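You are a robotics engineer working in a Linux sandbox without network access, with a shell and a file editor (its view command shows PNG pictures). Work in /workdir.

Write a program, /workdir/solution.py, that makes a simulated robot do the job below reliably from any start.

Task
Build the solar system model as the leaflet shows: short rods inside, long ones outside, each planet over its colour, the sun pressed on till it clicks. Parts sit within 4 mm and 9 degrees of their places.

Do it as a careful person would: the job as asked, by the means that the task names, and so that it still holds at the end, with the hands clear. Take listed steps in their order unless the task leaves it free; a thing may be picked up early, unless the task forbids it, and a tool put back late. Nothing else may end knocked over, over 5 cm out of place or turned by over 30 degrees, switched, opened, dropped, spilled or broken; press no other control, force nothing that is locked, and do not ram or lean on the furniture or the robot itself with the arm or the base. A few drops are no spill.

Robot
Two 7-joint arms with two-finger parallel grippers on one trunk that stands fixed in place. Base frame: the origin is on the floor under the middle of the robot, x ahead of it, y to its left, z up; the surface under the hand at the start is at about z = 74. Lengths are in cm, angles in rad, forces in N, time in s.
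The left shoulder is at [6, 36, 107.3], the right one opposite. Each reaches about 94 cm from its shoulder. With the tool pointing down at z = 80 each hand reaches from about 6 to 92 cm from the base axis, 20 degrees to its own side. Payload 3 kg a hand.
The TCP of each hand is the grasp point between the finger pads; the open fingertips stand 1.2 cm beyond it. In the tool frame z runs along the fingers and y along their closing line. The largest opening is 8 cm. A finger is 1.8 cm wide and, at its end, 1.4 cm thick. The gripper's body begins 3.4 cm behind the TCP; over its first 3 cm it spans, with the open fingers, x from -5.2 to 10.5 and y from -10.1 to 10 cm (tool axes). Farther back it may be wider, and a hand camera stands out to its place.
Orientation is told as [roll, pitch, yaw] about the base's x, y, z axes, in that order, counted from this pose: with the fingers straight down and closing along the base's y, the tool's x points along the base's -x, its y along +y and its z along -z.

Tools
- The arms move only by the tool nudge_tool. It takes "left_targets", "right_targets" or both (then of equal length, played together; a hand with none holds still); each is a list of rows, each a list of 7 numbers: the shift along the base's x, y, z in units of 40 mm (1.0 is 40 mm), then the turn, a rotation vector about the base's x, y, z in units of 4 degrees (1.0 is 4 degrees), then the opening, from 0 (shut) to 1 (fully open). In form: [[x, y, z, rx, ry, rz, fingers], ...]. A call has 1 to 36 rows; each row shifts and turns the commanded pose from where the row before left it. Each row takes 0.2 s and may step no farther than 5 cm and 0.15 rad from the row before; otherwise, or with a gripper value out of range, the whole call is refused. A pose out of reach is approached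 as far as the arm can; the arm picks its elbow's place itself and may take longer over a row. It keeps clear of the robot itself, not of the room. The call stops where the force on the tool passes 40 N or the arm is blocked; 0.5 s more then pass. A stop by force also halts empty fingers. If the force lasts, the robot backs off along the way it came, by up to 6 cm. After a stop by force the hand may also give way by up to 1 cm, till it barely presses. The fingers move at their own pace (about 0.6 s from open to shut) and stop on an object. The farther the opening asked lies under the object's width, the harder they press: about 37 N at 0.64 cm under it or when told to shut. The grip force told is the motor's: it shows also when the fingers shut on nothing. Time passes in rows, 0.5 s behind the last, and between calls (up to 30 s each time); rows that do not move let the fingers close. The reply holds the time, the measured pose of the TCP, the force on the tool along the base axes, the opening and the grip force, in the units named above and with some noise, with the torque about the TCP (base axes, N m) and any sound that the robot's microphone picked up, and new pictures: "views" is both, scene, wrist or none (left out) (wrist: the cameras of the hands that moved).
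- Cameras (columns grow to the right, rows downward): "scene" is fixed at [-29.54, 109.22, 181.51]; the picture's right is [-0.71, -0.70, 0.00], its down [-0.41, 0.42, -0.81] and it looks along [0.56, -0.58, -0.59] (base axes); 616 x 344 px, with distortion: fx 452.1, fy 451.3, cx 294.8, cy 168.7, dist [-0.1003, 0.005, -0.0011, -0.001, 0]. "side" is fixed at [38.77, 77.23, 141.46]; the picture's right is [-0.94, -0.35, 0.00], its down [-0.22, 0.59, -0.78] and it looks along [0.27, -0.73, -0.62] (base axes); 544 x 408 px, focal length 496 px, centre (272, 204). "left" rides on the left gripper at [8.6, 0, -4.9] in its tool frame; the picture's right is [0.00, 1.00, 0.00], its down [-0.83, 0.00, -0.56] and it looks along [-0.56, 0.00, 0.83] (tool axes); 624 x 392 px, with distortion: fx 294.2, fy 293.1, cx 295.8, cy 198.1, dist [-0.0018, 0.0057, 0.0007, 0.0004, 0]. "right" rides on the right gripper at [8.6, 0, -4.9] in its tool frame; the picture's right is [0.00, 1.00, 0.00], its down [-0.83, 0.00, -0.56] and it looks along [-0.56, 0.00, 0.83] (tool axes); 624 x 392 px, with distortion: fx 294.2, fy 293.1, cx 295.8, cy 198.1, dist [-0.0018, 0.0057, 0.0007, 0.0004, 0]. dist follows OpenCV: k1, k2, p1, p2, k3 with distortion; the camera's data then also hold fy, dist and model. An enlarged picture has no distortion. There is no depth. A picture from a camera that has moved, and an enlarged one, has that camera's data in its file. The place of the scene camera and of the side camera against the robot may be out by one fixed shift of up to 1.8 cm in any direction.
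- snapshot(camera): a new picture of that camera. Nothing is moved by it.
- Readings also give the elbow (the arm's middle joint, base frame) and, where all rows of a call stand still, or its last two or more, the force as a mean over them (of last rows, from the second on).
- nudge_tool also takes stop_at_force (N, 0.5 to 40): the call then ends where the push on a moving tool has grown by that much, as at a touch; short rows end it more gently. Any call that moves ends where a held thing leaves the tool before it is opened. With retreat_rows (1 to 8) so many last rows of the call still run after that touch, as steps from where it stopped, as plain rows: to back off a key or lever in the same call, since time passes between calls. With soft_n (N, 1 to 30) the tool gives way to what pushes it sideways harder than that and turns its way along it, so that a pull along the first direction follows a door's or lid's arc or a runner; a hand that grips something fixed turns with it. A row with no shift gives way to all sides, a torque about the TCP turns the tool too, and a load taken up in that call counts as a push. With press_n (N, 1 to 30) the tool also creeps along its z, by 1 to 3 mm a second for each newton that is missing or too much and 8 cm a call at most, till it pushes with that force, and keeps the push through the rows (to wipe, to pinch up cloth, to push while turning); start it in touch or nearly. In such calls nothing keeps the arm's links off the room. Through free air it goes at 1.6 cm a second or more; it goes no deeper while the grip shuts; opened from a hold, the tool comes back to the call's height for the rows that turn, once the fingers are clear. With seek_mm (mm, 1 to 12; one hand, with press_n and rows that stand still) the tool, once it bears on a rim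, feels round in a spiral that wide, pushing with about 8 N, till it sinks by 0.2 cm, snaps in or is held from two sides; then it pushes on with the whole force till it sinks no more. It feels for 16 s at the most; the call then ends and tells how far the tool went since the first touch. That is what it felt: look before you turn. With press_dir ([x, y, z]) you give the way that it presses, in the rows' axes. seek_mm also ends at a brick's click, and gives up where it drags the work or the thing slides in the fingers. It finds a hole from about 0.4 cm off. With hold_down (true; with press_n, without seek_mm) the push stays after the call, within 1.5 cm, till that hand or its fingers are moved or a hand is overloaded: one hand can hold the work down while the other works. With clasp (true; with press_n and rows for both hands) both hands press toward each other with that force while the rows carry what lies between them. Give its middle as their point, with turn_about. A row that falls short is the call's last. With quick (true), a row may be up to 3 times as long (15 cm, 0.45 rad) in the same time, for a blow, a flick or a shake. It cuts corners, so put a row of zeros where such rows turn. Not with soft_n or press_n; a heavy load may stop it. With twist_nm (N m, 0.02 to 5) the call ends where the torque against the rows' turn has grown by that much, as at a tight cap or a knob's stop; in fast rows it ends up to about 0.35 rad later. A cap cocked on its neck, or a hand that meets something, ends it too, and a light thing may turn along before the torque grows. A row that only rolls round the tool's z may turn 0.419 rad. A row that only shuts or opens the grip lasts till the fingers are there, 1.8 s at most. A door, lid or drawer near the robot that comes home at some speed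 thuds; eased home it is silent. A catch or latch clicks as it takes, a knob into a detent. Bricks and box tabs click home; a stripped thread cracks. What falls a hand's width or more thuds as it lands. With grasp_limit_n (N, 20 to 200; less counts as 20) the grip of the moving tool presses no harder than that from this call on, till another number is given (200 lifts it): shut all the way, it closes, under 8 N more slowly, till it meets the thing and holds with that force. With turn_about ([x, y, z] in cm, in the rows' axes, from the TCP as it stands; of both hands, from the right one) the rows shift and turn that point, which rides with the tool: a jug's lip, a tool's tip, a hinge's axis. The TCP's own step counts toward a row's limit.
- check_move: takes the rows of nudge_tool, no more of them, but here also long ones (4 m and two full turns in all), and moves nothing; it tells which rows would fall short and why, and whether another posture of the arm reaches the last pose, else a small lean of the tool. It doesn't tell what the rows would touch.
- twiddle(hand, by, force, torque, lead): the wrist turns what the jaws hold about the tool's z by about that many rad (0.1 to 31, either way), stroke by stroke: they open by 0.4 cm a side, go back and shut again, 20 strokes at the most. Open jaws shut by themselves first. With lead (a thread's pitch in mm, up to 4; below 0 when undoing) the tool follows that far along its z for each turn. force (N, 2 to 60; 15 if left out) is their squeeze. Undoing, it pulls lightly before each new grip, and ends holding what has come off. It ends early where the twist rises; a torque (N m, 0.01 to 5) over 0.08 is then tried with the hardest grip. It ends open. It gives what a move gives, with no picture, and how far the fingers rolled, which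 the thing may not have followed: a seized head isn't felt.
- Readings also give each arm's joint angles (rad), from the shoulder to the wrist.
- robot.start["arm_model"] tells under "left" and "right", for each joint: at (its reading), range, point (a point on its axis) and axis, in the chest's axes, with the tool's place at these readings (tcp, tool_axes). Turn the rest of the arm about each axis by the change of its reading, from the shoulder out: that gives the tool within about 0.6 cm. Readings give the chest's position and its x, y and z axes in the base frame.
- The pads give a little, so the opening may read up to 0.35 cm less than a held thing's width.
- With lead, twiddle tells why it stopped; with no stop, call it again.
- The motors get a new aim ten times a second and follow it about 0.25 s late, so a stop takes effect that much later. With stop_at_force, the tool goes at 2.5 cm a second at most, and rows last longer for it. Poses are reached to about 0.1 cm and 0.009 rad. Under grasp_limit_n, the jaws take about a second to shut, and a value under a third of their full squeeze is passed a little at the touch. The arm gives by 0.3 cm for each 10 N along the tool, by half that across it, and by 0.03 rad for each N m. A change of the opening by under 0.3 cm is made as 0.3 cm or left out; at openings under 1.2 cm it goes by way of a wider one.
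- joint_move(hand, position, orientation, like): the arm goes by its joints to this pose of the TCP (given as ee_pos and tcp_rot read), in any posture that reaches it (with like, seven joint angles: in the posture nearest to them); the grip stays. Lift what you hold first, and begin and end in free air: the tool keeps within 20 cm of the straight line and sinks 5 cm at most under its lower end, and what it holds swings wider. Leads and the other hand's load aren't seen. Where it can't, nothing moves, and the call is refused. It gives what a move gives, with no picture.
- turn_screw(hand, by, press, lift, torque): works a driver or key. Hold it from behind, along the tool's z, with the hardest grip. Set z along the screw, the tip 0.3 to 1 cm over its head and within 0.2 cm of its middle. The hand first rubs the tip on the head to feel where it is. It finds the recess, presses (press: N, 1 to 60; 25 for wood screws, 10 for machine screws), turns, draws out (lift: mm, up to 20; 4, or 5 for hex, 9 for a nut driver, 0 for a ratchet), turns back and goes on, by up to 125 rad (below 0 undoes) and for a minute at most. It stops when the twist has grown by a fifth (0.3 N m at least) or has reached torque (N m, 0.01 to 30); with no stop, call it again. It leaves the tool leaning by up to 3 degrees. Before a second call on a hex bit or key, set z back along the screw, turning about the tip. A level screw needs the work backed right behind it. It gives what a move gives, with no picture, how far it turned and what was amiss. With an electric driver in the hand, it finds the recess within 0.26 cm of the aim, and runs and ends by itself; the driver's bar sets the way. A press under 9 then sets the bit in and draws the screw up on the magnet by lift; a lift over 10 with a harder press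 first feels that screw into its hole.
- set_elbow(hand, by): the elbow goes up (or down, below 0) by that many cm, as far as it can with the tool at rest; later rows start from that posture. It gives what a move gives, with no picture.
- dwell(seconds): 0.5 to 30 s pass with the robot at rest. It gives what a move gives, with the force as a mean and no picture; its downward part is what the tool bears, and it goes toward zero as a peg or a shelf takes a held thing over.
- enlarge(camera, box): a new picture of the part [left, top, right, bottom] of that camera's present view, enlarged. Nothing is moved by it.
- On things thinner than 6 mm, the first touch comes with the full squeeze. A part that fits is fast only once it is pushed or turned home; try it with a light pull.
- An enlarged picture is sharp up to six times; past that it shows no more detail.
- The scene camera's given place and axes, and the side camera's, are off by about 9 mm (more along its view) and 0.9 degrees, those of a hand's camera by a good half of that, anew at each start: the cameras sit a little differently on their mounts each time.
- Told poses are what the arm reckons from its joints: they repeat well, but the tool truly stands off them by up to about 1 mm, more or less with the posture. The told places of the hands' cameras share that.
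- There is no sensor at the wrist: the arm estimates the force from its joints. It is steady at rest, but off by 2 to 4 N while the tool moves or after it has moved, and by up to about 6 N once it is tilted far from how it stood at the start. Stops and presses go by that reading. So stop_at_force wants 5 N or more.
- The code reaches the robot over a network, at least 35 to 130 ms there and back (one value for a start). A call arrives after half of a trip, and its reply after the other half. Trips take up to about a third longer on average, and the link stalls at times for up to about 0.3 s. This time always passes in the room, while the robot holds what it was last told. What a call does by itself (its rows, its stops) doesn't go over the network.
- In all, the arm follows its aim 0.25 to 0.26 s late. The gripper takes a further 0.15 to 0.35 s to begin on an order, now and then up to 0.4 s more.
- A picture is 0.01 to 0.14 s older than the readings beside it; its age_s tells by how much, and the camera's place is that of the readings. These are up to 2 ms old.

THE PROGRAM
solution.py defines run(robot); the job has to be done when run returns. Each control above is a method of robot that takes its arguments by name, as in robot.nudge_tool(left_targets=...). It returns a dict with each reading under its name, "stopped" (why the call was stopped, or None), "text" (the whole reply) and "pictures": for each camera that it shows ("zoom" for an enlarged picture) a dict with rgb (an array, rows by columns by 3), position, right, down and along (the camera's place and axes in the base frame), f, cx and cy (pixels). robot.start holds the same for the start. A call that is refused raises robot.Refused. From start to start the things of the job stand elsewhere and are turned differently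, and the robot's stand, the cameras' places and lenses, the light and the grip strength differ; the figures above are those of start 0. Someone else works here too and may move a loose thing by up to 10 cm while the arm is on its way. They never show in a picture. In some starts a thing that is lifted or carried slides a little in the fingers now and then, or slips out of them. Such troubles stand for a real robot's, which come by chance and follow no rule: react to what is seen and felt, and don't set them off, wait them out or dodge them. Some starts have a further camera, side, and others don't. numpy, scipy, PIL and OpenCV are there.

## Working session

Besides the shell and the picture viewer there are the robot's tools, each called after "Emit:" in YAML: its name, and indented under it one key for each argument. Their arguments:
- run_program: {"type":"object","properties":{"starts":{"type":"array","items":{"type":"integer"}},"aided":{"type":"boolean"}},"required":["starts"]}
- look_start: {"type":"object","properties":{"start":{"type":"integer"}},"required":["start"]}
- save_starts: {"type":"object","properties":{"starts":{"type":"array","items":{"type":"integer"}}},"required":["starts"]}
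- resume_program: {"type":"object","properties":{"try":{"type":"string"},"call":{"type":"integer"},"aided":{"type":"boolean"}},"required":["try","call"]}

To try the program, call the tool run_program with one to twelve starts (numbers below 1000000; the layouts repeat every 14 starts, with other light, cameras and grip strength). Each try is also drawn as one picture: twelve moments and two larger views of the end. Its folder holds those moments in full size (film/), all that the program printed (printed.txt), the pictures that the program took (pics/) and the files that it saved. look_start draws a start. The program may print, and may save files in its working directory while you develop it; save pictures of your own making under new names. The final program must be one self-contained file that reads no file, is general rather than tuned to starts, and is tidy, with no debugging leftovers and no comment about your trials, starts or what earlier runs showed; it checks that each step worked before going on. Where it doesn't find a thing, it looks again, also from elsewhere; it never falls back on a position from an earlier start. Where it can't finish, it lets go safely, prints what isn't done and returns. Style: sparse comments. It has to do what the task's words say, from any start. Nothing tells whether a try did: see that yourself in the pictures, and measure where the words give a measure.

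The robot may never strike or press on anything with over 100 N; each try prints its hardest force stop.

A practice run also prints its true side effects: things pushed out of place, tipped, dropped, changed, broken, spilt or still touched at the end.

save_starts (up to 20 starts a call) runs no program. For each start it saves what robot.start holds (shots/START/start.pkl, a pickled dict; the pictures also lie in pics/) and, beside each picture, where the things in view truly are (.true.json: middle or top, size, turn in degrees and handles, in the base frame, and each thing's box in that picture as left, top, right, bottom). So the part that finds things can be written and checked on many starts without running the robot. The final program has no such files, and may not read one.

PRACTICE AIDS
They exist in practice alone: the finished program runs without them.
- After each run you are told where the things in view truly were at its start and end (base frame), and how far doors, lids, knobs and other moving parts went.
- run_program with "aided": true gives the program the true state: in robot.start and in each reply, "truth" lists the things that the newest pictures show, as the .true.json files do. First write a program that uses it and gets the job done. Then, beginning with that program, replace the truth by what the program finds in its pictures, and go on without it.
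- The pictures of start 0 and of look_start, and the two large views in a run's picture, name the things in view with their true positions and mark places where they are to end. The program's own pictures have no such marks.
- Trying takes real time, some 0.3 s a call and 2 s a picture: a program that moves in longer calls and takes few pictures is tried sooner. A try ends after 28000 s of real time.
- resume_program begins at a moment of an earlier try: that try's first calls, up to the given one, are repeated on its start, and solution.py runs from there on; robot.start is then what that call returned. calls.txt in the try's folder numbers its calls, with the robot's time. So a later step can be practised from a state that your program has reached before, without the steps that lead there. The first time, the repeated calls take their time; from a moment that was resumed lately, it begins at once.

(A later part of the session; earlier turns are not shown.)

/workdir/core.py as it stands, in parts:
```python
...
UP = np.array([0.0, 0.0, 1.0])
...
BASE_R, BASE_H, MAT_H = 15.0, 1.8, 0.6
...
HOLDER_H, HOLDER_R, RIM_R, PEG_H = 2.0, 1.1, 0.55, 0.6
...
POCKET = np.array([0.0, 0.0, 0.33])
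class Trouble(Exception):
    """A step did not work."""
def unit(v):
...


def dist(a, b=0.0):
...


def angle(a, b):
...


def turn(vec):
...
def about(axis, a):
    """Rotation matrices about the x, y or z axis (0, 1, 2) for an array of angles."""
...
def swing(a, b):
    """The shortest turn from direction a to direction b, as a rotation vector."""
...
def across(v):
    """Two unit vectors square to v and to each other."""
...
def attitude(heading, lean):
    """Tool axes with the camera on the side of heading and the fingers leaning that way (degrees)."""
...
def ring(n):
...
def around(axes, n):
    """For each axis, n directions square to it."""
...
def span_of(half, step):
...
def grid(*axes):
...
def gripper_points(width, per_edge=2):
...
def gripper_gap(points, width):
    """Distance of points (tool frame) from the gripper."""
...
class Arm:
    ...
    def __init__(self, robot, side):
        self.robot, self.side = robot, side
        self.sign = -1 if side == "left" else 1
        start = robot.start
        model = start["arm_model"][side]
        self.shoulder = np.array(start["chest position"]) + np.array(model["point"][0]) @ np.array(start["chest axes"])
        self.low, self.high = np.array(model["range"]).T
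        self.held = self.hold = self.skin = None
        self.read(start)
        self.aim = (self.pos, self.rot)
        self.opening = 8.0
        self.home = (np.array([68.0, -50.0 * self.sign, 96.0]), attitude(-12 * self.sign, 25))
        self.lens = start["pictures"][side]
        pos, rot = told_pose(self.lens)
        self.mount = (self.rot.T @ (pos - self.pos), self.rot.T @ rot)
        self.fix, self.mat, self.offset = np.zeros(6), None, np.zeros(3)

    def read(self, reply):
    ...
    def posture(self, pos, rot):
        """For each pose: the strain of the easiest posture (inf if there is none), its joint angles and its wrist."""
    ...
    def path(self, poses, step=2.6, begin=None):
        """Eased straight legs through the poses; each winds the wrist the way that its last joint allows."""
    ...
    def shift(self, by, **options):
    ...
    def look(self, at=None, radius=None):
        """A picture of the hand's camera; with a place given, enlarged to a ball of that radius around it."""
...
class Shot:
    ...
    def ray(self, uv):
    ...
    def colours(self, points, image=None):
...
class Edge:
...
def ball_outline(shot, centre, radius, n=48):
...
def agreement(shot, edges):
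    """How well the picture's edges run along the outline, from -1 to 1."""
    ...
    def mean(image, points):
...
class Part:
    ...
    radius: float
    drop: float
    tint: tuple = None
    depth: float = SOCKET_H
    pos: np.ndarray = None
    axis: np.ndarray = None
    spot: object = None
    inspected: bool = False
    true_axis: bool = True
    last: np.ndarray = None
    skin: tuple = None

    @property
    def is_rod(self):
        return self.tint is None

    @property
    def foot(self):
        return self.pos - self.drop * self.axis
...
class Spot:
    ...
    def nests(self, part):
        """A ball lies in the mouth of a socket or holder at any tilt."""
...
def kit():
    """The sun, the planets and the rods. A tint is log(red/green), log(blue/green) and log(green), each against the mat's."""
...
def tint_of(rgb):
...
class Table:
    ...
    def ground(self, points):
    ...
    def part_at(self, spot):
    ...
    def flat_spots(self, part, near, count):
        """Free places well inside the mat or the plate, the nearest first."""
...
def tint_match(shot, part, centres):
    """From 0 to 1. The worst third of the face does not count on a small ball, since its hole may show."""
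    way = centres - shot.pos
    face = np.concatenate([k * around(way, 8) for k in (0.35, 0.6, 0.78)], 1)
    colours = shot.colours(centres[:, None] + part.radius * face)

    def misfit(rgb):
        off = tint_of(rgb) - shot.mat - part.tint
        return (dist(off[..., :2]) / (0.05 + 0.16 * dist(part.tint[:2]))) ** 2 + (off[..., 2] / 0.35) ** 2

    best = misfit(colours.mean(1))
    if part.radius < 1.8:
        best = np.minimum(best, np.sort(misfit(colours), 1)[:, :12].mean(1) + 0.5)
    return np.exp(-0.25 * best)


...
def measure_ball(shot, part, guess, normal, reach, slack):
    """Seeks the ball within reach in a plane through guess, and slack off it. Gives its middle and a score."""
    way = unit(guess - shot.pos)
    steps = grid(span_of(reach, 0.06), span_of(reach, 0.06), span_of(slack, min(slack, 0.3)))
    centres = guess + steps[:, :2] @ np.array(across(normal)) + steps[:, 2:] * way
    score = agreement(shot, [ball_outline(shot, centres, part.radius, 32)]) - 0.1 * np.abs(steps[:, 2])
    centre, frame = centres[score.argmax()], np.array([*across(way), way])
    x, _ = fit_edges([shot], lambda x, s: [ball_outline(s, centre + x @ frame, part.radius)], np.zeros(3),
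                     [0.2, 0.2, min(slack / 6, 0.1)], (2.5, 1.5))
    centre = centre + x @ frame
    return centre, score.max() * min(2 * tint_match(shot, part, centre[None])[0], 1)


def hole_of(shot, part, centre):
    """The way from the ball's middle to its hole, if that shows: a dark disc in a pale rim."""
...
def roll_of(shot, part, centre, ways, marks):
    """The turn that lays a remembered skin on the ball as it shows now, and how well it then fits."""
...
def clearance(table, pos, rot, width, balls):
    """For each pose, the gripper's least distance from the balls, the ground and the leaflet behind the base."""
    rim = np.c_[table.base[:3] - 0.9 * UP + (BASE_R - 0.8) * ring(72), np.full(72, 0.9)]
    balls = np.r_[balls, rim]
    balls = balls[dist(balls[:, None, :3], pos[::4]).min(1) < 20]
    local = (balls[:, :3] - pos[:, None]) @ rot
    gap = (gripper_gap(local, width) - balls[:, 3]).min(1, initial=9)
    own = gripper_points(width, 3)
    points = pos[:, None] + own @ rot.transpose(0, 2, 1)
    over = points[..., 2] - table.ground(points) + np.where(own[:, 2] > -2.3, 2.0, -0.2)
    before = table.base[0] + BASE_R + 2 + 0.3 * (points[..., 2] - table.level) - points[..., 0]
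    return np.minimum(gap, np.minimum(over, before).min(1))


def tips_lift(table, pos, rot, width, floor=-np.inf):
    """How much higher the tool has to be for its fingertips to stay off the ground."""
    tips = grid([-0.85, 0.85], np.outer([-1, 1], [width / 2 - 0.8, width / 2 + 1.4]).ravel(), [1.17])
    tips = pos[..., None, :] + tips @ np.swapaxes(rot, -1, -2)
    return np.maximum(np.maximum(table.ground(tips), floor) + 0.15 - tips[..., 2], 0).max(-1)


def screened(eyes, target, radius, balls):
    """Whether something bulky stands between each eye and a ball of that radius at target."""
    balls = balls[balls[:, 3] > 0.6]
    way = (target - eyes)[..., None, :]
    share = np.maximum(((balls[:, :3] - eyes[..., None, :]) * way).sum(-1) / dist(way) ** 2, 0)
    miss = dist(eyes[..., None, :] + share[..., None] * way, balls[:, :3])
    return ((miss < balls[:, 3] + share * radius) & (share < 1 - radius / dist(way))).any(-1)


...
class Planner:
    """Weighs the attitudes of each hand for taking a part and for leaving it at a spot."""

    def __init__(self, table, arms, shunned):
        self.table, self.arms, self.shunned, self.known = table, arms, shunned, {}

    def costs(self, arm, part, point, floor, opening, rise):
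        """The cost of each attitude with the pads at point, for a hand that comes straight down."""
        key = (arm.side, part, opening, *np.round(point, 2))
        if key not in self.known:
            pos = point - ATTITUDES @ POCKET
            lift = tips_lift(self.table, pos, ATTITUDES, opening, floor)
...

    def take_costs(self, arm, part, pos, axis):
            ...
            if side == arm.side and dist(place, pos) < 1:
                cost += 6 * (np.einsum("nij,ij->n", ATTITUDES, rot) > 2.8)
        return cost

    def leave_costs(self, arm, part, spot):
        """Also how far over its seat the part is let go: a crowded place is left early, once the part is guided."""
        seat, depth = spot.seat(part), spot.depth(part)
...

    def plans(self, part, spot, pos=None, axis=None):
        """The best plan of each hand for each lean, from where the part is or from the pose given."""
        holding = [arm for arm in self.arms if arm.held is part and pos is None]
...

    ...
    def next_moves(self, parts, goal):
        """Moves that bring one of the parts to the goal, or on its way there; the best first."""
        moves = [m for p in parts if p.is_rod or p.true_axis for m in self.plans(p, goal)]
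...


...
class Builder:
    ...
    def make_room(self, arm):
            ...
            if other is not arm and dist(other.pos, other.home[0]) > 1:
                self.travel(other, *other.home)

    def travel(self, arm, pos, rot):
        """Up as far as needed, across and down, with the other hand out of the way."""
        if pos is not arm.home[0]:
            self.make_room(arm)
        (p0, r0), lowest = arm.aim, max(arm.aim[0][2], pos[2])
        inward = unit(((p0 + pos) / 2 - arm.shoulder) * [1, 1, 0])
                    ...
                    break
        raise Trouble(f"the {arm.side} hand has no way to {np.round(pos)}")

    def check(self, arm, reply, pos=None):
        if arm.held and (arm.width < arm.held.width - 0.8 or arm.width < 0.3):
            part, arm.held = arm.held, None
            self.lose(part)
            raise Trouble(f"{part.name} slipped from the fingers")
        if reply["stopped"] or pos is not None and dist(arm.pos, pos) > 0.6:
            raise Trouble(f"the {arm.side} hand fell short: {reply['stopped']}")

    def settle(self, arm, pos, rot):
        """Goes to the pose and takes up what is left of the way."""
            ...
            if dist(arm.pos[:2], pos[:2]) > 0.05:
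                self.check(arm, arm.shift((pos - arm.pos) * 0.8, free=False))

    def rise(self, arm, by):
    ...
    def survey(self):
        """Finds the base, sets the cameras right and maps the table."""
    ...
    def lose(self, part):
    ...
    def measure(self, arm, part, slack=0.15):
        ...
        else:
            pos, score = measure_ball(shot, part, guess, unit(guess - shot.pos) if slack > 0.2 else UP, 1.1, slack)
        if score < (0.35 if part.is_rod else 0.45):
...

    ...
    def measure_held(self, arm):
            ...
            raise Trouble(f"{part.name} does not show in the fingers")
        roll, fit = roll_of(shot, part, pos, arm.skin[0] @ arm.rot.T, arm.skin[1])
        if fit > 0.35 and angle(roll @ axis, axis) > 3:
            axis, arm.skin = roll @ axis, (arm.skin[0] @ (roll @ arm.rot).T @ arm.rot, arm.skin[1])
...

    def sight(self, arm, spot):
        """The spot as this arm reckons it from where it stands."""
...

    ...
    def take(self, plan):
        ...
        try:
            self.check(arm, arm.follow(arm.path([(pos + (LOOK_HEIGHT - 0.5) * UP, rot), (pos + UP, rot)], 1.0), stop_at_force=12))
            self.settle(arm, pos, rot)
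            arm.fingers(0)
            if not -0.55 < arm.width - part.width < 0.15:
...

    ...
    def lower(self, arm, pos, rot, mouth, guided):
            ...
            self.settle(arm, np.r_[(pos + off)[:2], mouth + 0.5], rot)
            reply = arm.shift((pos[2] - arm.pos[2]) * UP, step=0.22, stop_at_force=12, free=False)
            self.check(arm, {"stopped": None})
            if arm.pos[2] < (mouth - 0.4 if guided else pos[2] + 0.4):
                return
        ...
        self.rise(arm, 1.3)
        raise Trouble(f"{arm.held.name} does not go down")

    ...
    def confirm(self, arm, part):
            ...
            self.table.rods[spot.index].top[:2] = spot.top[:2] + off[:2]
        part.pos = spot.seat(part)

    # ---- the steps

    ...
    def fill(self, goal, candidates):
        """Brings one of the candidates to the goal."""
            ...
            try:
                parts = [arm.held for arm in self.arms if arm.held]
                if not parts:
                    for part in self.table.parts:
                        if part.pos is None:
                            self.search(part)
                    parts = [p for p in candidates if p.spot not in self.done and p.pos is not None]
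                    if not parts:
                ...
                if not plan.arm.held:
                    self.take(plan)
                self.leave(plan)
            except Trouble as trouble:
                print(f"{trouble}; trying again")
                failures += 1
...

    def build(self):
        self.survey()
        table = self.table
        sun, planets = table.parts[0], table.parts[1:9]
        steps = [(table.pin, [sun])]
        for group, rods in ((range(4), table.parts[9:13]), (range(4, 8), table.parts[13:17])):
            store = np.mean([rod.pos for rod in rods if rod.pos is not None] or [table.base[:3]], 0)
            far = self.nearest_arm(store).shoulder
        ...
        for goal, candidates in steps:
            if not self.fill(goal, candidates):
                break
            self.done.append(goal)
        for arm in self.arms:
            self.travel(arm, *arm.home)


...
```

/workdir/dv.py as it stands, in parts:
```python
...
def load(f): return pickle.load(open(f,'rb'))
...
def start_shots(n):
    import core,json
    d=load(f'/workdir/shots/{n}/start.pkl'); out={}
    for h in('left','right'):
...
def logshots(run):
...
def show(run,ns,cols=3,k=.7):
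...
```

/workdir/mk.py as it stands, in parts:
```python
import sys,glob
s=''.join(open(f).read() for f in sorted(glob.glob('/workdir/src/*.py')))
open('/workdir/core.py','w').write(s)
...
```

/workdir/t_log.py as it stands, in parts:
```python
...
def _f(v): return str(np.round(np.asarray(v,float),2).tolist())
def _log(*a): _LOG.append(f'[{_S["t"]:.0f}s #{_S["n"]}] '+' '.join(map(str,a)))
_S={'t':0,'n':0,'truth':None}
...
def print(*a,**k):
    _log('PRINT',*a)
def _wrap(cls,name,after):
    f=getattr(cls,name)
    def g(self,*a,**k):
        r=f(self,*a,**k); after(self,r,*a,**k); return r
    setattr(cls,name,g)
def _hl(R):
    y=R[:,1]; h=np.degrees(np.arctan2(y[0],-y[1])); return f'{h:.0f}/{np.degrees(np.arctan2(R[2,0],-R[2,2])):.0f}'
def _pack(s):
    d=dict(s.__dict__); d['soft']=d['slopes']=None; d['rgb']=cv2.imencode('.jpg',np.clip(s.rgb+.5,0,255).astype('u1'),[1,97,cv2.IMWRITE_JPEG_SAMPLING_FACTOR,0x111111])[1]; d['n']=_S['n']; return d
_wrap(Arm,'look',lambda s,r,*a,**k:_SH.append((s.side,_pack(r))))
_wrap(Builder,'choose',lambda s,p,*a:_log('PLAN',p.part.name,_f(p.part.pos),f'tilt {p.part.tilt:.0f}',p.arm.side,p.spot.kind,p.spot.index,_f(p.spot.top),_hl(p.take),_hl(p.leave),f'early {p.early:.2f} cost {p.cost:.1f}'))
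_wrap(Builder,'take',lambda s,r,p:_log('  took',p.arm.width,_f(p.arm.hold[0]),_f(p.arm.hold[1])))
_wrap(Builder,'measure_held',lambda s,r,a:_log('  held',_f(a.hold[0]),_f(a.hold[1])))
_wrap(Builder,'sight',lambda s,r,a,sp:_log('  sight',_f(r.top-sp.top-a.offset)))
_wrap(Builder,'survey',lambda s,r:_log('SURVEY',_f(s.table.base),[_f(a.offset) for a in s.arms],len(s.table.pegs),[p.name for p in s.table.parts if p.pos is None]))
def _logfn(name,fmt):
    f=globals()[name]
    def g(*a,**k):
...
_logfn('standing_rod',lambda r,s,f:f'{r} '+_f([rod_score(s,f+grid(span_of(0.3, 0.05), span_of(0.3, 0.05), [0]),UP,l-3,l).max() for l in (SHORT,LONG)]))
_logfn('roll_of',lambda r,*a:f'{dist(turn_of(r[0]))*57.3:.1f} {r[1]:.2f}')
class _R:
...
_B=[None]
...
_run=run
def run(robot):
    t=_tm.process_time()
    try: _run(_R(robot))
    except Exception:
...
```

Emit:
resume_program:
  try: "022_start0"
  call: 270

```text
start 0: the program ran to its end; ended at 451 s after 18 calls; force stops 0; side effects: none; picture: runs/023_start0/film.png
truly, at the start (base frame, cm): model base middle [78.5, 6.0, 79.2], turned -90.0 degrees; short rod middle [68.5, 44.5, 77.3], turned -90.0 degrees; grey planet middle [85.5, 25.4, 75.6], turned -20.0 degrees; short rod middle [68.5, 38.7, 77.3], turned -90.0 degrees; yellow planet middle [72.8, 25.4, 75.9], turned 97.0 degrees; short rod middle [68.5, 32.9, 77.3], turned -90.0 degrees; blue and green planet middle [76.6, 42.5, 76.1], turned 91.0 degrees; short rod middle [68.5, 27.1, 77.3], turned -90.0 degrees; red planet middle [56.2, 35.1, 75.1], turned 43.0 degrees; long rod middle [68.5, -14.5, 79.1], turned -90.0 degrees; striped brown planet middle [59.3, -26.7, 76.5], turned -116.0 degrees; long rod middle [68.5, -20.3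, 79.1], turned -90.0 degrees; ringed planet middle [84.3, -33.5, 76.5], turned 36.0 degrees; long rod middle [68.5, -26.1, 79.1], turned -90.0 degrees; teal planet middle [85.5, -15.0, 76.4], turned -90.0 degrees; long rod middle [68.5, -31.9, 79.1], turned -90.0 degrees
truly, at the end (base frame, cm): model base middle [78.5, 6.0, 79.2], turned -90.0 degrees; short rod middle [77.8, 13.6, 79.1], turned -87.0 degrees; grey planet middle [73.3, 6.1, 81.6], turned -8.0 degrees; short rod middle [73.3, 6.1, 79.1], turned -100.0 degrees; yellow planet middle [83.2, 1.8, 81.6], turned 104.0 degrees; short rod middle [73.2, -1.0, 79.1], turned -127.0 degrees; blue and green planet middle [77.8, 13.6, 81.6], turned 144.0 degrees; short rod middle [83.2, 1.7, 79.1], turned -52.0 degrees; red planet middle [56.2, 35.1, 75.1], turned 43.0 degrees; long rod middle [68.5, -14.5, 79.1], turned -90.0 degrees; striped brown planet middle [59.3, -26.7, 76.5], turned -116.0 degrees; long rod middle [68.5, -20.3, 79.1], turned -90.0 degrees; ringed planet middle [84.3, -33.5, 76.5], turned 36.0 degrees; long rod middle [68.5, -26.1, 79.1], turned -90.0 degrees; teal planet middle [85.5, -15.0, 76.4], turned -90.0 degrees; long rod middle [68.5, -31.9, 79.1], turned -90.0 degrees
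[56.14, 35.09, 75.41] [0.0, 0.258, -2.878] [-1.2, -0.9, 3.4] None
0.6 0 [56.24, 35.2, 75.93] [1.1, -1.5, -0.7] None
-0.1 0 [56.22, 35.2, 75.83] [0.8, -1.1, -0.3] None
-0.1 0 [56.23, 35.21, 75.73] [1.2, -1.4, 0.6] None
-0.1 0 [56.23, 35.19, 75.64] [1.3, -1.4, 0.8] None
-0.1 0 [56.21, 35.21, 75.53] [0.6, -1.4, 1.1] None
-0.1 0 [56.24, 35.21, 75.43] [0.9, -1.5, 0.7] None
-0.1 0 [56.24, 35.2, 75.41] [1.3, -1.9, 3.1] None
-0.1 0 [56.24, 35.2, 75.41] [0.3, -1.5, 6.1] None
-0.1 0 [56.24, 35.2, 75.41] [-0.4, -1.5, 8.5] None
-0.1 0 [56.24, 35.2, 75.41] [-1.2, -1.4, 10.9] None
-0.1 0 [56.24, 35.2, 75.41] [-1.8, -1.3, 13.1] None
-0.1 0 [56.24, 35.2, 75.41] [-2.7, -1.1, 15.5] None
0 0.1 [56.24, 35.2, 75.41] [-2.6, -1.1, 15.5] None
0 -0.1 [56.24, 35.2, 75.41] [-2.6, -1.2, 15.4] None
0.8 0 [56.22, 35.21, 75.59] [0.8, -1.8, 0.5] None
-1.2 0 [56.25, 35.22, 75.4] [1.0, -1.1, 1.2] stopped in row 1 (left hand): the force on the tool changed by as much as was asked; the commanded pose now lies on the row's line, as far along as the tool got
0.8 0 [56.21, 35.21, 76.2] [1.6, -0.7, -1.0] None
-1.2 0 [56.2, 35.21, 75.41] [-0.9, -0.3, 1.7] stopped in row 3 (left hand): the force on the tool changed by as much as was asked; the commanded pose now lies on the row's line, as far along as the tool got
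```

```bash
cd /workdir
python3 - <<'E'
import re
def sub(f,a,b,n=1):
    s=open('src/'+f).read(); assert s.count(a)>=1,(f,a); open('src/'+f,'w').write(s.replace(a,b) if n==0 else s.replace(a,b,n))
sub('g_find.py','''    way = centres - shot.pos
    face = np.concatenate([k * around(way, 8) for k in (0.35, 0.6, 0.78)], 1)
''','''    disc = 0.82 * np.sqrt(np.linspace(0.02, 1, 32))[:, None] * ring(32)[np.arange(32) * 13 % 32, :2]
    face = disc @ np.stack(across(centres - shot.pos), 1)
''')
sub('g_find.py','[:, :12].mean(1)','[:, :16].mean(1)')
sub('g_find.py','The worst third of the face','The worse half of the face')
sub('h_close.py','min(2 * tint_match(shot, part, centre[None])[0], 1)','min(2 * np.sqrt(tint_match(shot, part, centre[None])[0]), 1)')
sub('b_arm.py','np.array([68.0, -50.0 * self.sign, 96.0]), attitude(-12 * self.sign, 25)','np.array([62.0, -60.0 * self.sign, 97.0]), attitude(-25 * self.sign, 25)')
sub('i_plan.py','''grid([-0.85, 0.85], np.outer([-1, 1], [width / 2 - 0.8, width / 2 + 1.4]).ravel(), [1.17])''','''grid([-0.9, 0.9], np.outer([-1, 1], [width / 2 - 0.8, width / 2 + 1.4]).ravel(), [1.2])''')
sub('i_plan.py','floor) + 0.15 - tips','floor) + 0.1 - tips')
E
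cat > src/i_plan.py <<'E'


# ---------------------------------------------------------------- choosing a hand and how it leans

ATTITUDES = attitude(*grid(np.arange(-180, 180, 7.5), np.arange(-50, 81, 5.0)).T)
LOOK_HEIGHT = 4.5


def clearance(table, pos, rot, width, balls):
    """For each pose, the gripper's least distance from the balls, the ground and the leaflet behind the base."""
    rim = np.c_[table.base[:3] - 0.9 * UP + (BASE_R - 0.8) * ring(72), np.full(72, 0.9)]
    balls = np.r_[balls, rim]
    balls = balls[dist(balls[:, None, :3], pos[::4]).min(1) < 24]
    local = (balls[:, :3] - pos[:, None]) @ rot
    gap = (gripper_gap(local, width) - balls[:, 3]).min(1, initial=9)
    own = gripper_points(width, 3)
    points = pos[:, None] + own @ rot.transpose(0, 2, 1)
    over = points[..., 2] - table.ground(points) + np.where(own[:, 2] > -2.3, 2.0, -0.2)
    before = table.base[0] + BASE_R + 2 + 0.3 * (points[..., 2] - table.level) - points[..., 0]
    return np.minimum(gap, np.minimum(over, before).min(1))


def tips_lift(table, pos, rot, width, floor=-np.inf):
    """How much higher the tool has to be for its fingertips to stay off the ground."""
    tips = grid([-0.9, 0.9], np.outer([-1, 1], [width / 2 - 0.8, width / 2 + 1.4]).ravel(), [1.2])
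    tips = pos[..., None, :] + tips @ np.swapaxes(rot, -1, -2)
    return np.maximum(np.maximum(table.ground(tips), floor) + 0.1 - tips[..., 2], 0).max(-1)


def screened(eyes, target, radius, balls):
    """Whether something bulky stands between each eye and a ball of that radius at target."""
    balls = balls[balls[:, 3] > 0.6]
    way = (target - eyes)[..., None, :]
    share = np.maximum(((balls[:, :3] - eyes[..., None, :]) * way).sum(-1) / dist(way) ** 2, 0)
    miss = dist(eyes[..., None, :] + share[..., None] * way, balls[:, :3])
    return ((miss < balls[:, 3] + share * radius) & (share < 1 - radius / dist(way))).any(-1)


def nest_floor(part, middle):
    return -np.inf if part.is_rod else middle[2] - part.radius + 0.15


@dataclass
class Plan:
    cost: float
    arm: Arm
    part: Part
    spot: Spot
    take: np.ndarray
    leave: np.ndarray
    early: float


class Planner:
    """Weighs the attitudes of each hand for taking a part and for leaving it at a spot."""

    def __init__(self, table, arms, shunned):
        self.table, self.arms, self.shunned, self.known = table, arms, shunned, {}
        upright = [about(2, np.radians(np.arange(0, 360, 7.5))) @ turn(swing(arm.hold[1], UP)) for arm in arms if arm.held]
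        self.rots = np.concatenate([ATTITUDES] + upright)
        self.leans = np.round(np.degrees(np.arctan2(self.rots[:, 2, 0], -self.rots[:, 2, 2])))

    def costs(self, arm, part, point, floor, opening):
        """The cost of each attitude with the pads at point, for a hand that comes straight down."""
        key, rots = (arm.side, part, opening, *np.round(point, 2)), self.rots
        if key not in self.known:
            pos = point - rots @ POCKET
            lift = tips_lift(self.table, pos, rots, opening, floor)
            pos = pos + lift[:, None] * UP
            cost, _, wrist = arm.posture(pos, rots)
            cost += 4 * lift ** 2 + np.where(lift > (1.0 if part.is_rod else 0.8), np.inf, 0)
            ok = np.isfinite(cost)
            if ok.any():
                balls = self.table.balls(part)
                others = balls[dist(balls[:, :2], point[:2]) > 0.45]
                gap = np.minimum((dist(wrist[ok, None], balls[:, :3]) - balls[:, 3]).min(1), wrist[ok, 2] - self.table.level) - 7
                for height in np.linspace(0, LOOK_HEIGHT, 4):
                    gap = np.minimum(gap, clearance(self.table, pos[ok] + height * UP, rots[ok], opening, others))
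                cost[ok] += np.where(gap > 0.2, 2.5 / np.maximum(gap, 0.2) ** 1.3, np.inf)
            for side, place, rot in self.shunned:
                if side == arm.side and dist(place[:2], point[:2]) < 1:
                    cost += 1.5 + 6 * (np.einsum("nij,ij->n", rots, rot) > 2.8)
            crossing = max(-arm.sign * point[1] - 25, 0) / 3
            self.known[key] = cost + ((self.leans - 25) / 35) ** 2 + 8 * rots[:, 2, 1] ** 2 + crossing
        return self.known[key]

    def take_costs(self, arm, part, pos, axis):
        cost = self.costs(arm, part, pos + part.grip * axis, nest_floor(part, pos), part.width + 1.3).copy()
        eyes = pos + part.grip * axis + LOOK_HEIGHT * UP + self.rots @ arm.mount[0]
        cost += 8 * screened(eyes, pos, 0.8 * part.radius, self.table.balls(part))
        if part.is_rod or part.name == "Saturn":
            cost[np.abs(self.rots[:, :, 1] @ axis) > 0.08] = np.inf
        if part.is_rod:
            cost[self.rots[:, :, 2] @ axis > 0.55] = np.inf
        return cost

    def leave_costs(self, arm, part, spot):
        """Also how far over its seat the part is let go: a crowded place is left early, once the part is guided."""
        seat, depth = spot.seat(part), spot.depth(part)
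        choices = np.array([0.15, depth - 0.6] if depth > 1 and spot.kind != "pin" else [0.0])
        cost = np.array([self.costs(arm, part, seat + (part.grip + early) * UP, nest_floor(part, seat), part.width + 0.6)
                         + 1.5 * (early > 0.2) for early in choices])
        return cost.min(0), choices[cost.argmin(0)]

    def plans(self, part, spot, pos=None, axis=None):
        """The best plan of each hand for each lean, from where the part is or from the pose given."""
        holding = [arm for arm in self.arms if arm.held is part and pos is None]
        pos, axis = (part.pos, part.axis) if pos is None else (pos, axis)
        found, rots = [], self.rots
        for arm in holding or self.arms:
            if max(dist(pos, arm.shoulder), dist(spot.top, arm.shoulder)) > 96:
                continue
            takes, take, leans = ((arm.rot[None], np.zeros(1), np.zeros(1)) if holding
                                  else (rots, self.take_costs(arm, part, pos, axis), self.leans))
            leave, early = self.leave_costs(arm, part, spot)
            i, j = np.flatnonzero(np.isfinite(take)), np.flatnonzero(np.isfinite(leave))
            tilt = np.degrees(np.arccos(np.clip((axis @ takes[i]) @ rots[j, 2].T, -1, 1)))
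            rim = np.degrees(np.arccos(min(part.drop / part.radius, 1)))
            if spot.nests(part):
                least = 68 if part.name == "Saturn" else rim + np.degrees(np.arcsin(RIM_R / part.radius)) + 6
                most = 180 if holding else angle(axis, UP) - 20
                extra = np.where((tilt > least) & (tilt < most), np.maximum(tilt - 60, 0) / 5, np.inf)
            else:
                extra = np.where(tilt < (0.5 * rim if spot.kind == "flat" else 4.5), tilt / 2.5, np.inf)
            swung = angle(takes[i, None, :, 1], rots[j, :, 1])
            total = take[i, None] + leave[j] + extra + (swung / 150) ** 2 + dist(pos, spot.top) / 12
            for lean in np.unique(leans[i]) if len(j) else ():
                rows = np.flatnonzero(leans[i] == lean)
                row, col = np.unravel_index(total[rows].argmin(), (len(rows), len(j)))
                found.append(Plan(total[rows[row], col], arm, part, spot, takes[i[rows[row]]], rots[j[col]], early[j[col]]))
        return [plan for plan in found if np.isfinite(plan.cost)]

    def stations(self, part, near, flat):
        if flat:
            return self.table.flat_spots(part, near, 5)
        free = [s for s in self.table.holders + self.table.sockets if self.table.part_at(s) in (None, part)]
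        return sorted(free, key=lambda s: dist(s.top, near))[:5]

    def next_moves(self, parts, goal):
        """Moves that bring one of the parts to the goal, or on its way there; the best first."""
        moves = [m for p in parts if p.is_rod or p.true_axis for m in self.plans(p, goal)]
        if min((m.cost for m in moves), default=np.inf) > 20:
            part = min(parts, key=lambda p: dist(p.pos, goal.top) + p.tilt)
            middle = np.r_[self.table.base[0] - 12, 0.3 * self.table.base[1], self.table.base[2]]
            flat, upright = not part.is_rod, part.true_axis and part.tilt < 5
            spots = self.stations(part, middle, flat) + ([] if upright else self.stations(part, part.pos, flat))
            for spot in spots:
                if spot is not goal and not (upright and dist(spot.seat(part), part.pos) < 1):
                    first = self.plans(part, spot)
                    then = min((m.cost for m in self.plans(part, goal, spot.seat(part), UP)), default=40) if first else 0
                    moves += [replace(m, cost=m.cost + then + 3) for m in first if then < 40 or not upright]
            if flat and not upright:
                moves += [replace(m, cost=m.cost + 45) for s in self.stations(part, part.pos, False) for m in self.plans(part, s)]
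        return sorted(moves, key=lambda m: m.cost)
E
python3 - <<'E'
def sub(f,a,b,n=1):
    s=open('/workdir/src/'+f).read(); assert s.count(a)>=1,(f,a); open('/workdir/src/'+f,'w').write(s.replace(a,b) if n==0 else s.replace(a,b,n))
J='j_build.py'
sub(J,'''    def travel(self, arm, pos, rot):
        """Up as far as needed, across and down, with the other hand out of the way."""
        if pos is not arm.home[0]:
            self.make_room(arm)
''','''    def travel(self, arm, pos, rot, alone=True):
        """Up as far as needed, across and down, with the other hand out of the way."""
        if alone:
            self.make_room(arm)
''')
sub(J,"self.travel(other, *other.home)","self.travel(other, *other.home, False)")
sub(J,"            self.travel(arm, *arm.home)","            self.travel(arm, *arm.home, False)")
sub(J,'''        raise Trouble(f"the {arm.side} hand has no way''','''        self.shunned.append((arm.side, pos, rot))
        raise Trouble(f"the {arm.side} hand has no way''')
sub(J,'''                self.check(arm, arm.shift((pos - arm.pos) * 0.8, free=False))
''','''                self.check(arm, arm.shift((pos - arm.pos) * [0.8, 0.8, 0], free=False, stop_at_force=15))

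    def sink(self, arm, z, force):
        """Straight down and slowly, till z or a touch."""
        stopped = arm.shift((z - arm.pos[2]) * UP, step=0.22, stop_at_force=force, free=False)["stopped"]
        self.check(arm, {"stopped": None})
        return stopped
''')
sub(J,'''(pos + UP, rot)], 1.0), stop_at_force=12))
            self.settle(arm, pos, rot)
''','''(pos + 1.2 * UP, rot)], 1.0), stop_at_force=12))
            self.settle(arm, pos + 0.5 * UP, rot)
            if self.sink(arm, pos[2], 8) or arm.force[2] > 4:
                if arm.pos[2] > pos[2] + 0.3:
                    raise Trouble(f"the fingers do not get down to {part.name}")
                self.rise(arm, 0.08)
''')
sub(J,'''            reply = arm.shift((pos[2] - arm.pos[2]) * UP, step=0.22, stop_at_force=12, free=False)
            self.check(arm, {"stopped": None})
''','''            self.sink(arm, pos[2], 12)
''')
sub(J,'''pos, score = measure_ball(shot, part, guess, unit(guess - shot.pos) if slack > 0.2 else UP, 1.1, slack)''',
'''way = unit(guess - shot.pos)
            pos, score = measure_ball(shot, part, guess, way if slack > 0.2 or way[2] > -0.7 else UP, 1.1, slack)''')
sub(J,'''        part.pos = spot.seat(part)

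    # ---- the steps''','''        part.pos = np.r_[spot.top[:2], part.pos[2]] if spot.nests(part) else spot.seat(part)

    # ---- the steps''')
sub(J,'''        roll, fit = roll_of(shot, part, pos, arm.skin[0] @ arm.rot.T, arm.skin[1])
        if fit > 0.35 and''','''        roll, fit = roll_of(shot, part, pos, arm.skin[0] @ arm.rot.T, arm.skin[1])
        if fit > 0.45 and''')
sub(J,'''    def sight(self, arm, spot):''','''    def show(self, arm, rot):
        """Holds the part out over the table, in sight of the other hand. Gives that hand's picture and its error."""
        other, table, part = next(a for a in self.arms if a is not arm), self.table, arm.held
        place = np.r_[table.base[0] - 9, 0.5 * table.base[1], table.level + 22]
        self.travel(arm, place - rot @ arm.hold[0], rot)
        eye = attitude(-90 * other.sign, -48)
        other.opening = 8.0
        self.travel(other, place - eye @ (26 * other.mount[1][:, 2] + other.mount[0]), eye, False)
        shot = other.look(part.pos, max(part.drop, part.width / 2) + 1.5)
        shot.pos = shot.pos - other.offset + arm.offset
        return shot

    def find_hole(self, arm):
        """Lets the other hand's camera seek the hole of the held ball. If it shows nowhere, a finger covers it."""
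        part, axis = arm.held, None
        for heading, lean in ((90, -65), (45, -50), (135, -50), (90, -25)):
            shot = self.show(arm, attitude(-heading * arm.sign, lean))
            pos, score = measure_ball(shot, part, part.pos, unit(part.pos - shot.pos), 1.1, 0.15)
            hole, contrast = hole_of(shot, part, pos)
            if score > 0.3 and contrast > 0.35:
                axis = -hole
                break
        part.true_axis, part.doubtful = axis is not None, False
        part.axis = arm.rot[:, 1] if axis is None else axis
        arm.hold = (arm.hold[0], part.axis @ arm.rot)

    def sight(self, arm, spot):''')
sub('f_parts.py','''    true_axis: bool = True
''','''    true_axis: bool = True
    doubtful: bool = False
''')
sub(J,'''        raise Trouble(f"{arm.held.name} does not go down")''','''        arm.held.doubtful = True
        raise Trouble(f"{arm.held.name} does not go down")''')
sub(J,'''            part, arm.held = arm.held, None
            self.lose(part)
''','''            part, arm.held = arm.held, None
            part.doubtful = part.name == "the sun"
            self.lose(part)
''')
sub(J,'''                parts = [arm.held for arm in self.arms if arm.held]
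                if not parts:
''','''                parts = [arm.held for arm in self.arms if arm.held]
                for arm in self.arms:
                    if arm.held and arm.held.doubtful and not arm.held.is_rod:
                        self.find_hole(arm)
                if not parts:
''')
sub(J,'''                    self.take(plan)
                self.leave(plan)
''','''                    self.take(plan)
                if not plan.part.doubtful or plan.part.is_rod:
                    self.leave(plan)
''')
sub(J,'''    def build(self):
        self.survey()
        table = self.table
''','''    def build(self):
        self.survey()
        self.work()

    def work(self):
        table = self.table
''')
sub(J,'''            if not self.fill(goal, candidates):
                break
            self.done.append(goal)
''','''            if goal not in self.done:
                if not self.fill(goal, candidates):
                    break
                self.done.append(goal)
''')
s=open('/workdir/t_log.py').read()
s=s.replace('''    _log('PRINT',*a)
''','''    _log('PRINT',*a)
    if 'again' in str(a): _save()
def _save():
    import copyreg,io
    class P(_pk.Pickler):
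        def persistent_id(s,o):
            if isinstance(o,_R): return 'robot'
            if isinstance(o,type) and o.__name__ in('Builder','Arm','Part','Spot','Table'): return o.__name__
    B=_B[0]; cells,B.table.cells=B.table.cells,None
    with open(f'state{_S["n"]}.pkl','wb') as f: P(f,2).dump([B.__dict__,_S])
    B.table.cells=cells
def _load(robot,f):
    class U(_pk.Unpickler):
        def persistent_load(s,i): return robot if i=='robot' else globals()[i]
    d,S=U(open(f,'rb')).load(); B=Builder.__new__(Builder); B.__dict__.update(d); _S.update(S); _B[0]=B
    B.table.cells=B.table.corner+B.table.STEP*grid(*map(np.arange,B.table.shape)); return B
_STATE=None
''')
s=s.replace("try: _run(_R(robot))","try: _load(_R(robot),_STATE).work() if _STATE else _run(_R(robot))")
s=s.replace("_logfn('roll_of'","_logfn('hole_of',lambda r,*a:f'{r[1]:.2f}') if 0 else 0\n_wrap(Builder,'find_hole',lambda s,r,a:_log('  find_hole',_f(a.hold[1]),a.held.true_axis))\n_logfn('roll_of'")
open('/workdir/t_log.py','w').write(s)
E
python3 mk.py t_log.py && python3 -c "import solution" && cat > /tmp/a.py <<'E'
import sys; sys.path.insert(0,'/workdir')
from dv import *
import core,re,glob
K={p.name:p for p in core.kit()}
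for run in ('022_start0','022_start7','022_start5'):
    S={s.n:s for s in logshots(run)}
    L=open(glob.glob(f'/workdir/runs/{run}*/log.txt')[0]).read()
    out={}
    for n,name in re.findall(r'#(\d+)\] +measure_ball (.*?) \[',L):
        s=S.get(int(n)); p=K[name]
        if s is None: continue
        best=None
        for d in (8,10,12,15,18,22,26,30):
            c=s.pos+d*s.ray(np.array([s.rgb.shape[1]/2,s.rgb.shape[0]/2]))
            c=c+core.grid(core.span_of(1,.2),core.span_of(1,.2))@s.rot.T[:2]
            cs=np.concatenate([s.pos+(c-s.pos)*k for k in (.9,.95,1,1.05,1.1)])
            a=core.agreement(s,[core.ball_outline(s,cs,p.radius,24)])
            if best is None or a.max()>best[0]: best=(a.max(),cs[a.argmax()])
        if best[0]<.5: continue
        disc=0.82*np.sqrt(np.linspace(.02,1,32))[:,None]*core.ring(32)[np.arange(32)*13%32,:2]
        c=best[1][None]; face=disc@np.stack(core.across(c-s.pos),1)
        out.setdefault(name,[]).append(np.r_[core.tint_of(s.colours(c[:,None]+p.radius*face).mean(1))[0]-s.mat,core.tint_match(s,p,c)])
    for k,v in out.items(): print(run,k,len(v),np.median(v,0),np.min(v,0)[3].round(2),K[k].tint)
E
python3 /tmp/a.py
```

```text
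022_start0 the sun 4 [ 0.285 -0.924 -0.037  0.883] 0.0 (0.3, -0.85, -0.15)
022_start0 Mercury 9 [-0.212  0.341 -0.182  0.94 ] 0.66 (-0.19, 0.32, -0.3)
022_start0 Venus 4 [-0.087 -0.336  0.05   0.852] 0.48 (-0.08, -0.33, 0.13)
022_start0 Earth 4 [-0.867  0.591 -0.285  0.933] 0.9 (-0.87, 0.58, -0.17)
022_start0 Mars 5 [ 0.764  0.093 -0.868  0.932] 0.8 (0.7, 0.1, -0.95)
022_start0 Jupiter 3 [ 0.077 -0.024  0.089  0.743] 0.66 (0.055, 0.0, -0.15)
022_start7 the sun 3 [ 0.314 -0.924  0.095  0.845] 0.81 (0.3, -0.85, -0.15)
022_start7 Mercury 4 [-0.211  0.343 -0.003  0.818] 0.71 (-0.19, 0.32, -0.3)
022_start7 Venus 4 [-0.09  -0.383  0.298  0.873] 0.86 (-0.08, -0.33, 0.13)
022_start7 Earth 4 [-0.927  0.62  -0.017  0.922] 0.84 (-0.87, 0.58, -0.17)
022_start7 Mars 12 [ 0.721  0.109 -0.819  0.909] 0.48 (0.7, 0.1, -0.95)
022_start7 Jupiter 3 [0.03  0.023 0.047 0.804] 0.79 (0.055, 0.0, -0.15)
022_start7 Saturn 3 [-0.08   0.01   0.432  0.829] 0.81 (-0.08, -0.01, 0.15)
022_start7 Uranus 3 [-0.946  0.37   0.363  0.748] 0.74 (-0.85, 0.33, 0.04)
022_start7 Neptune 4 [-0.493  1.19  -0.622  0.931] 0.87 (-0.48, 1.18, -0.8)
022_start5 the sun 6 [ 0.268 -0.941  0.045  0.8  ] 0.0 (0.3, -0.85, -0.15)
```

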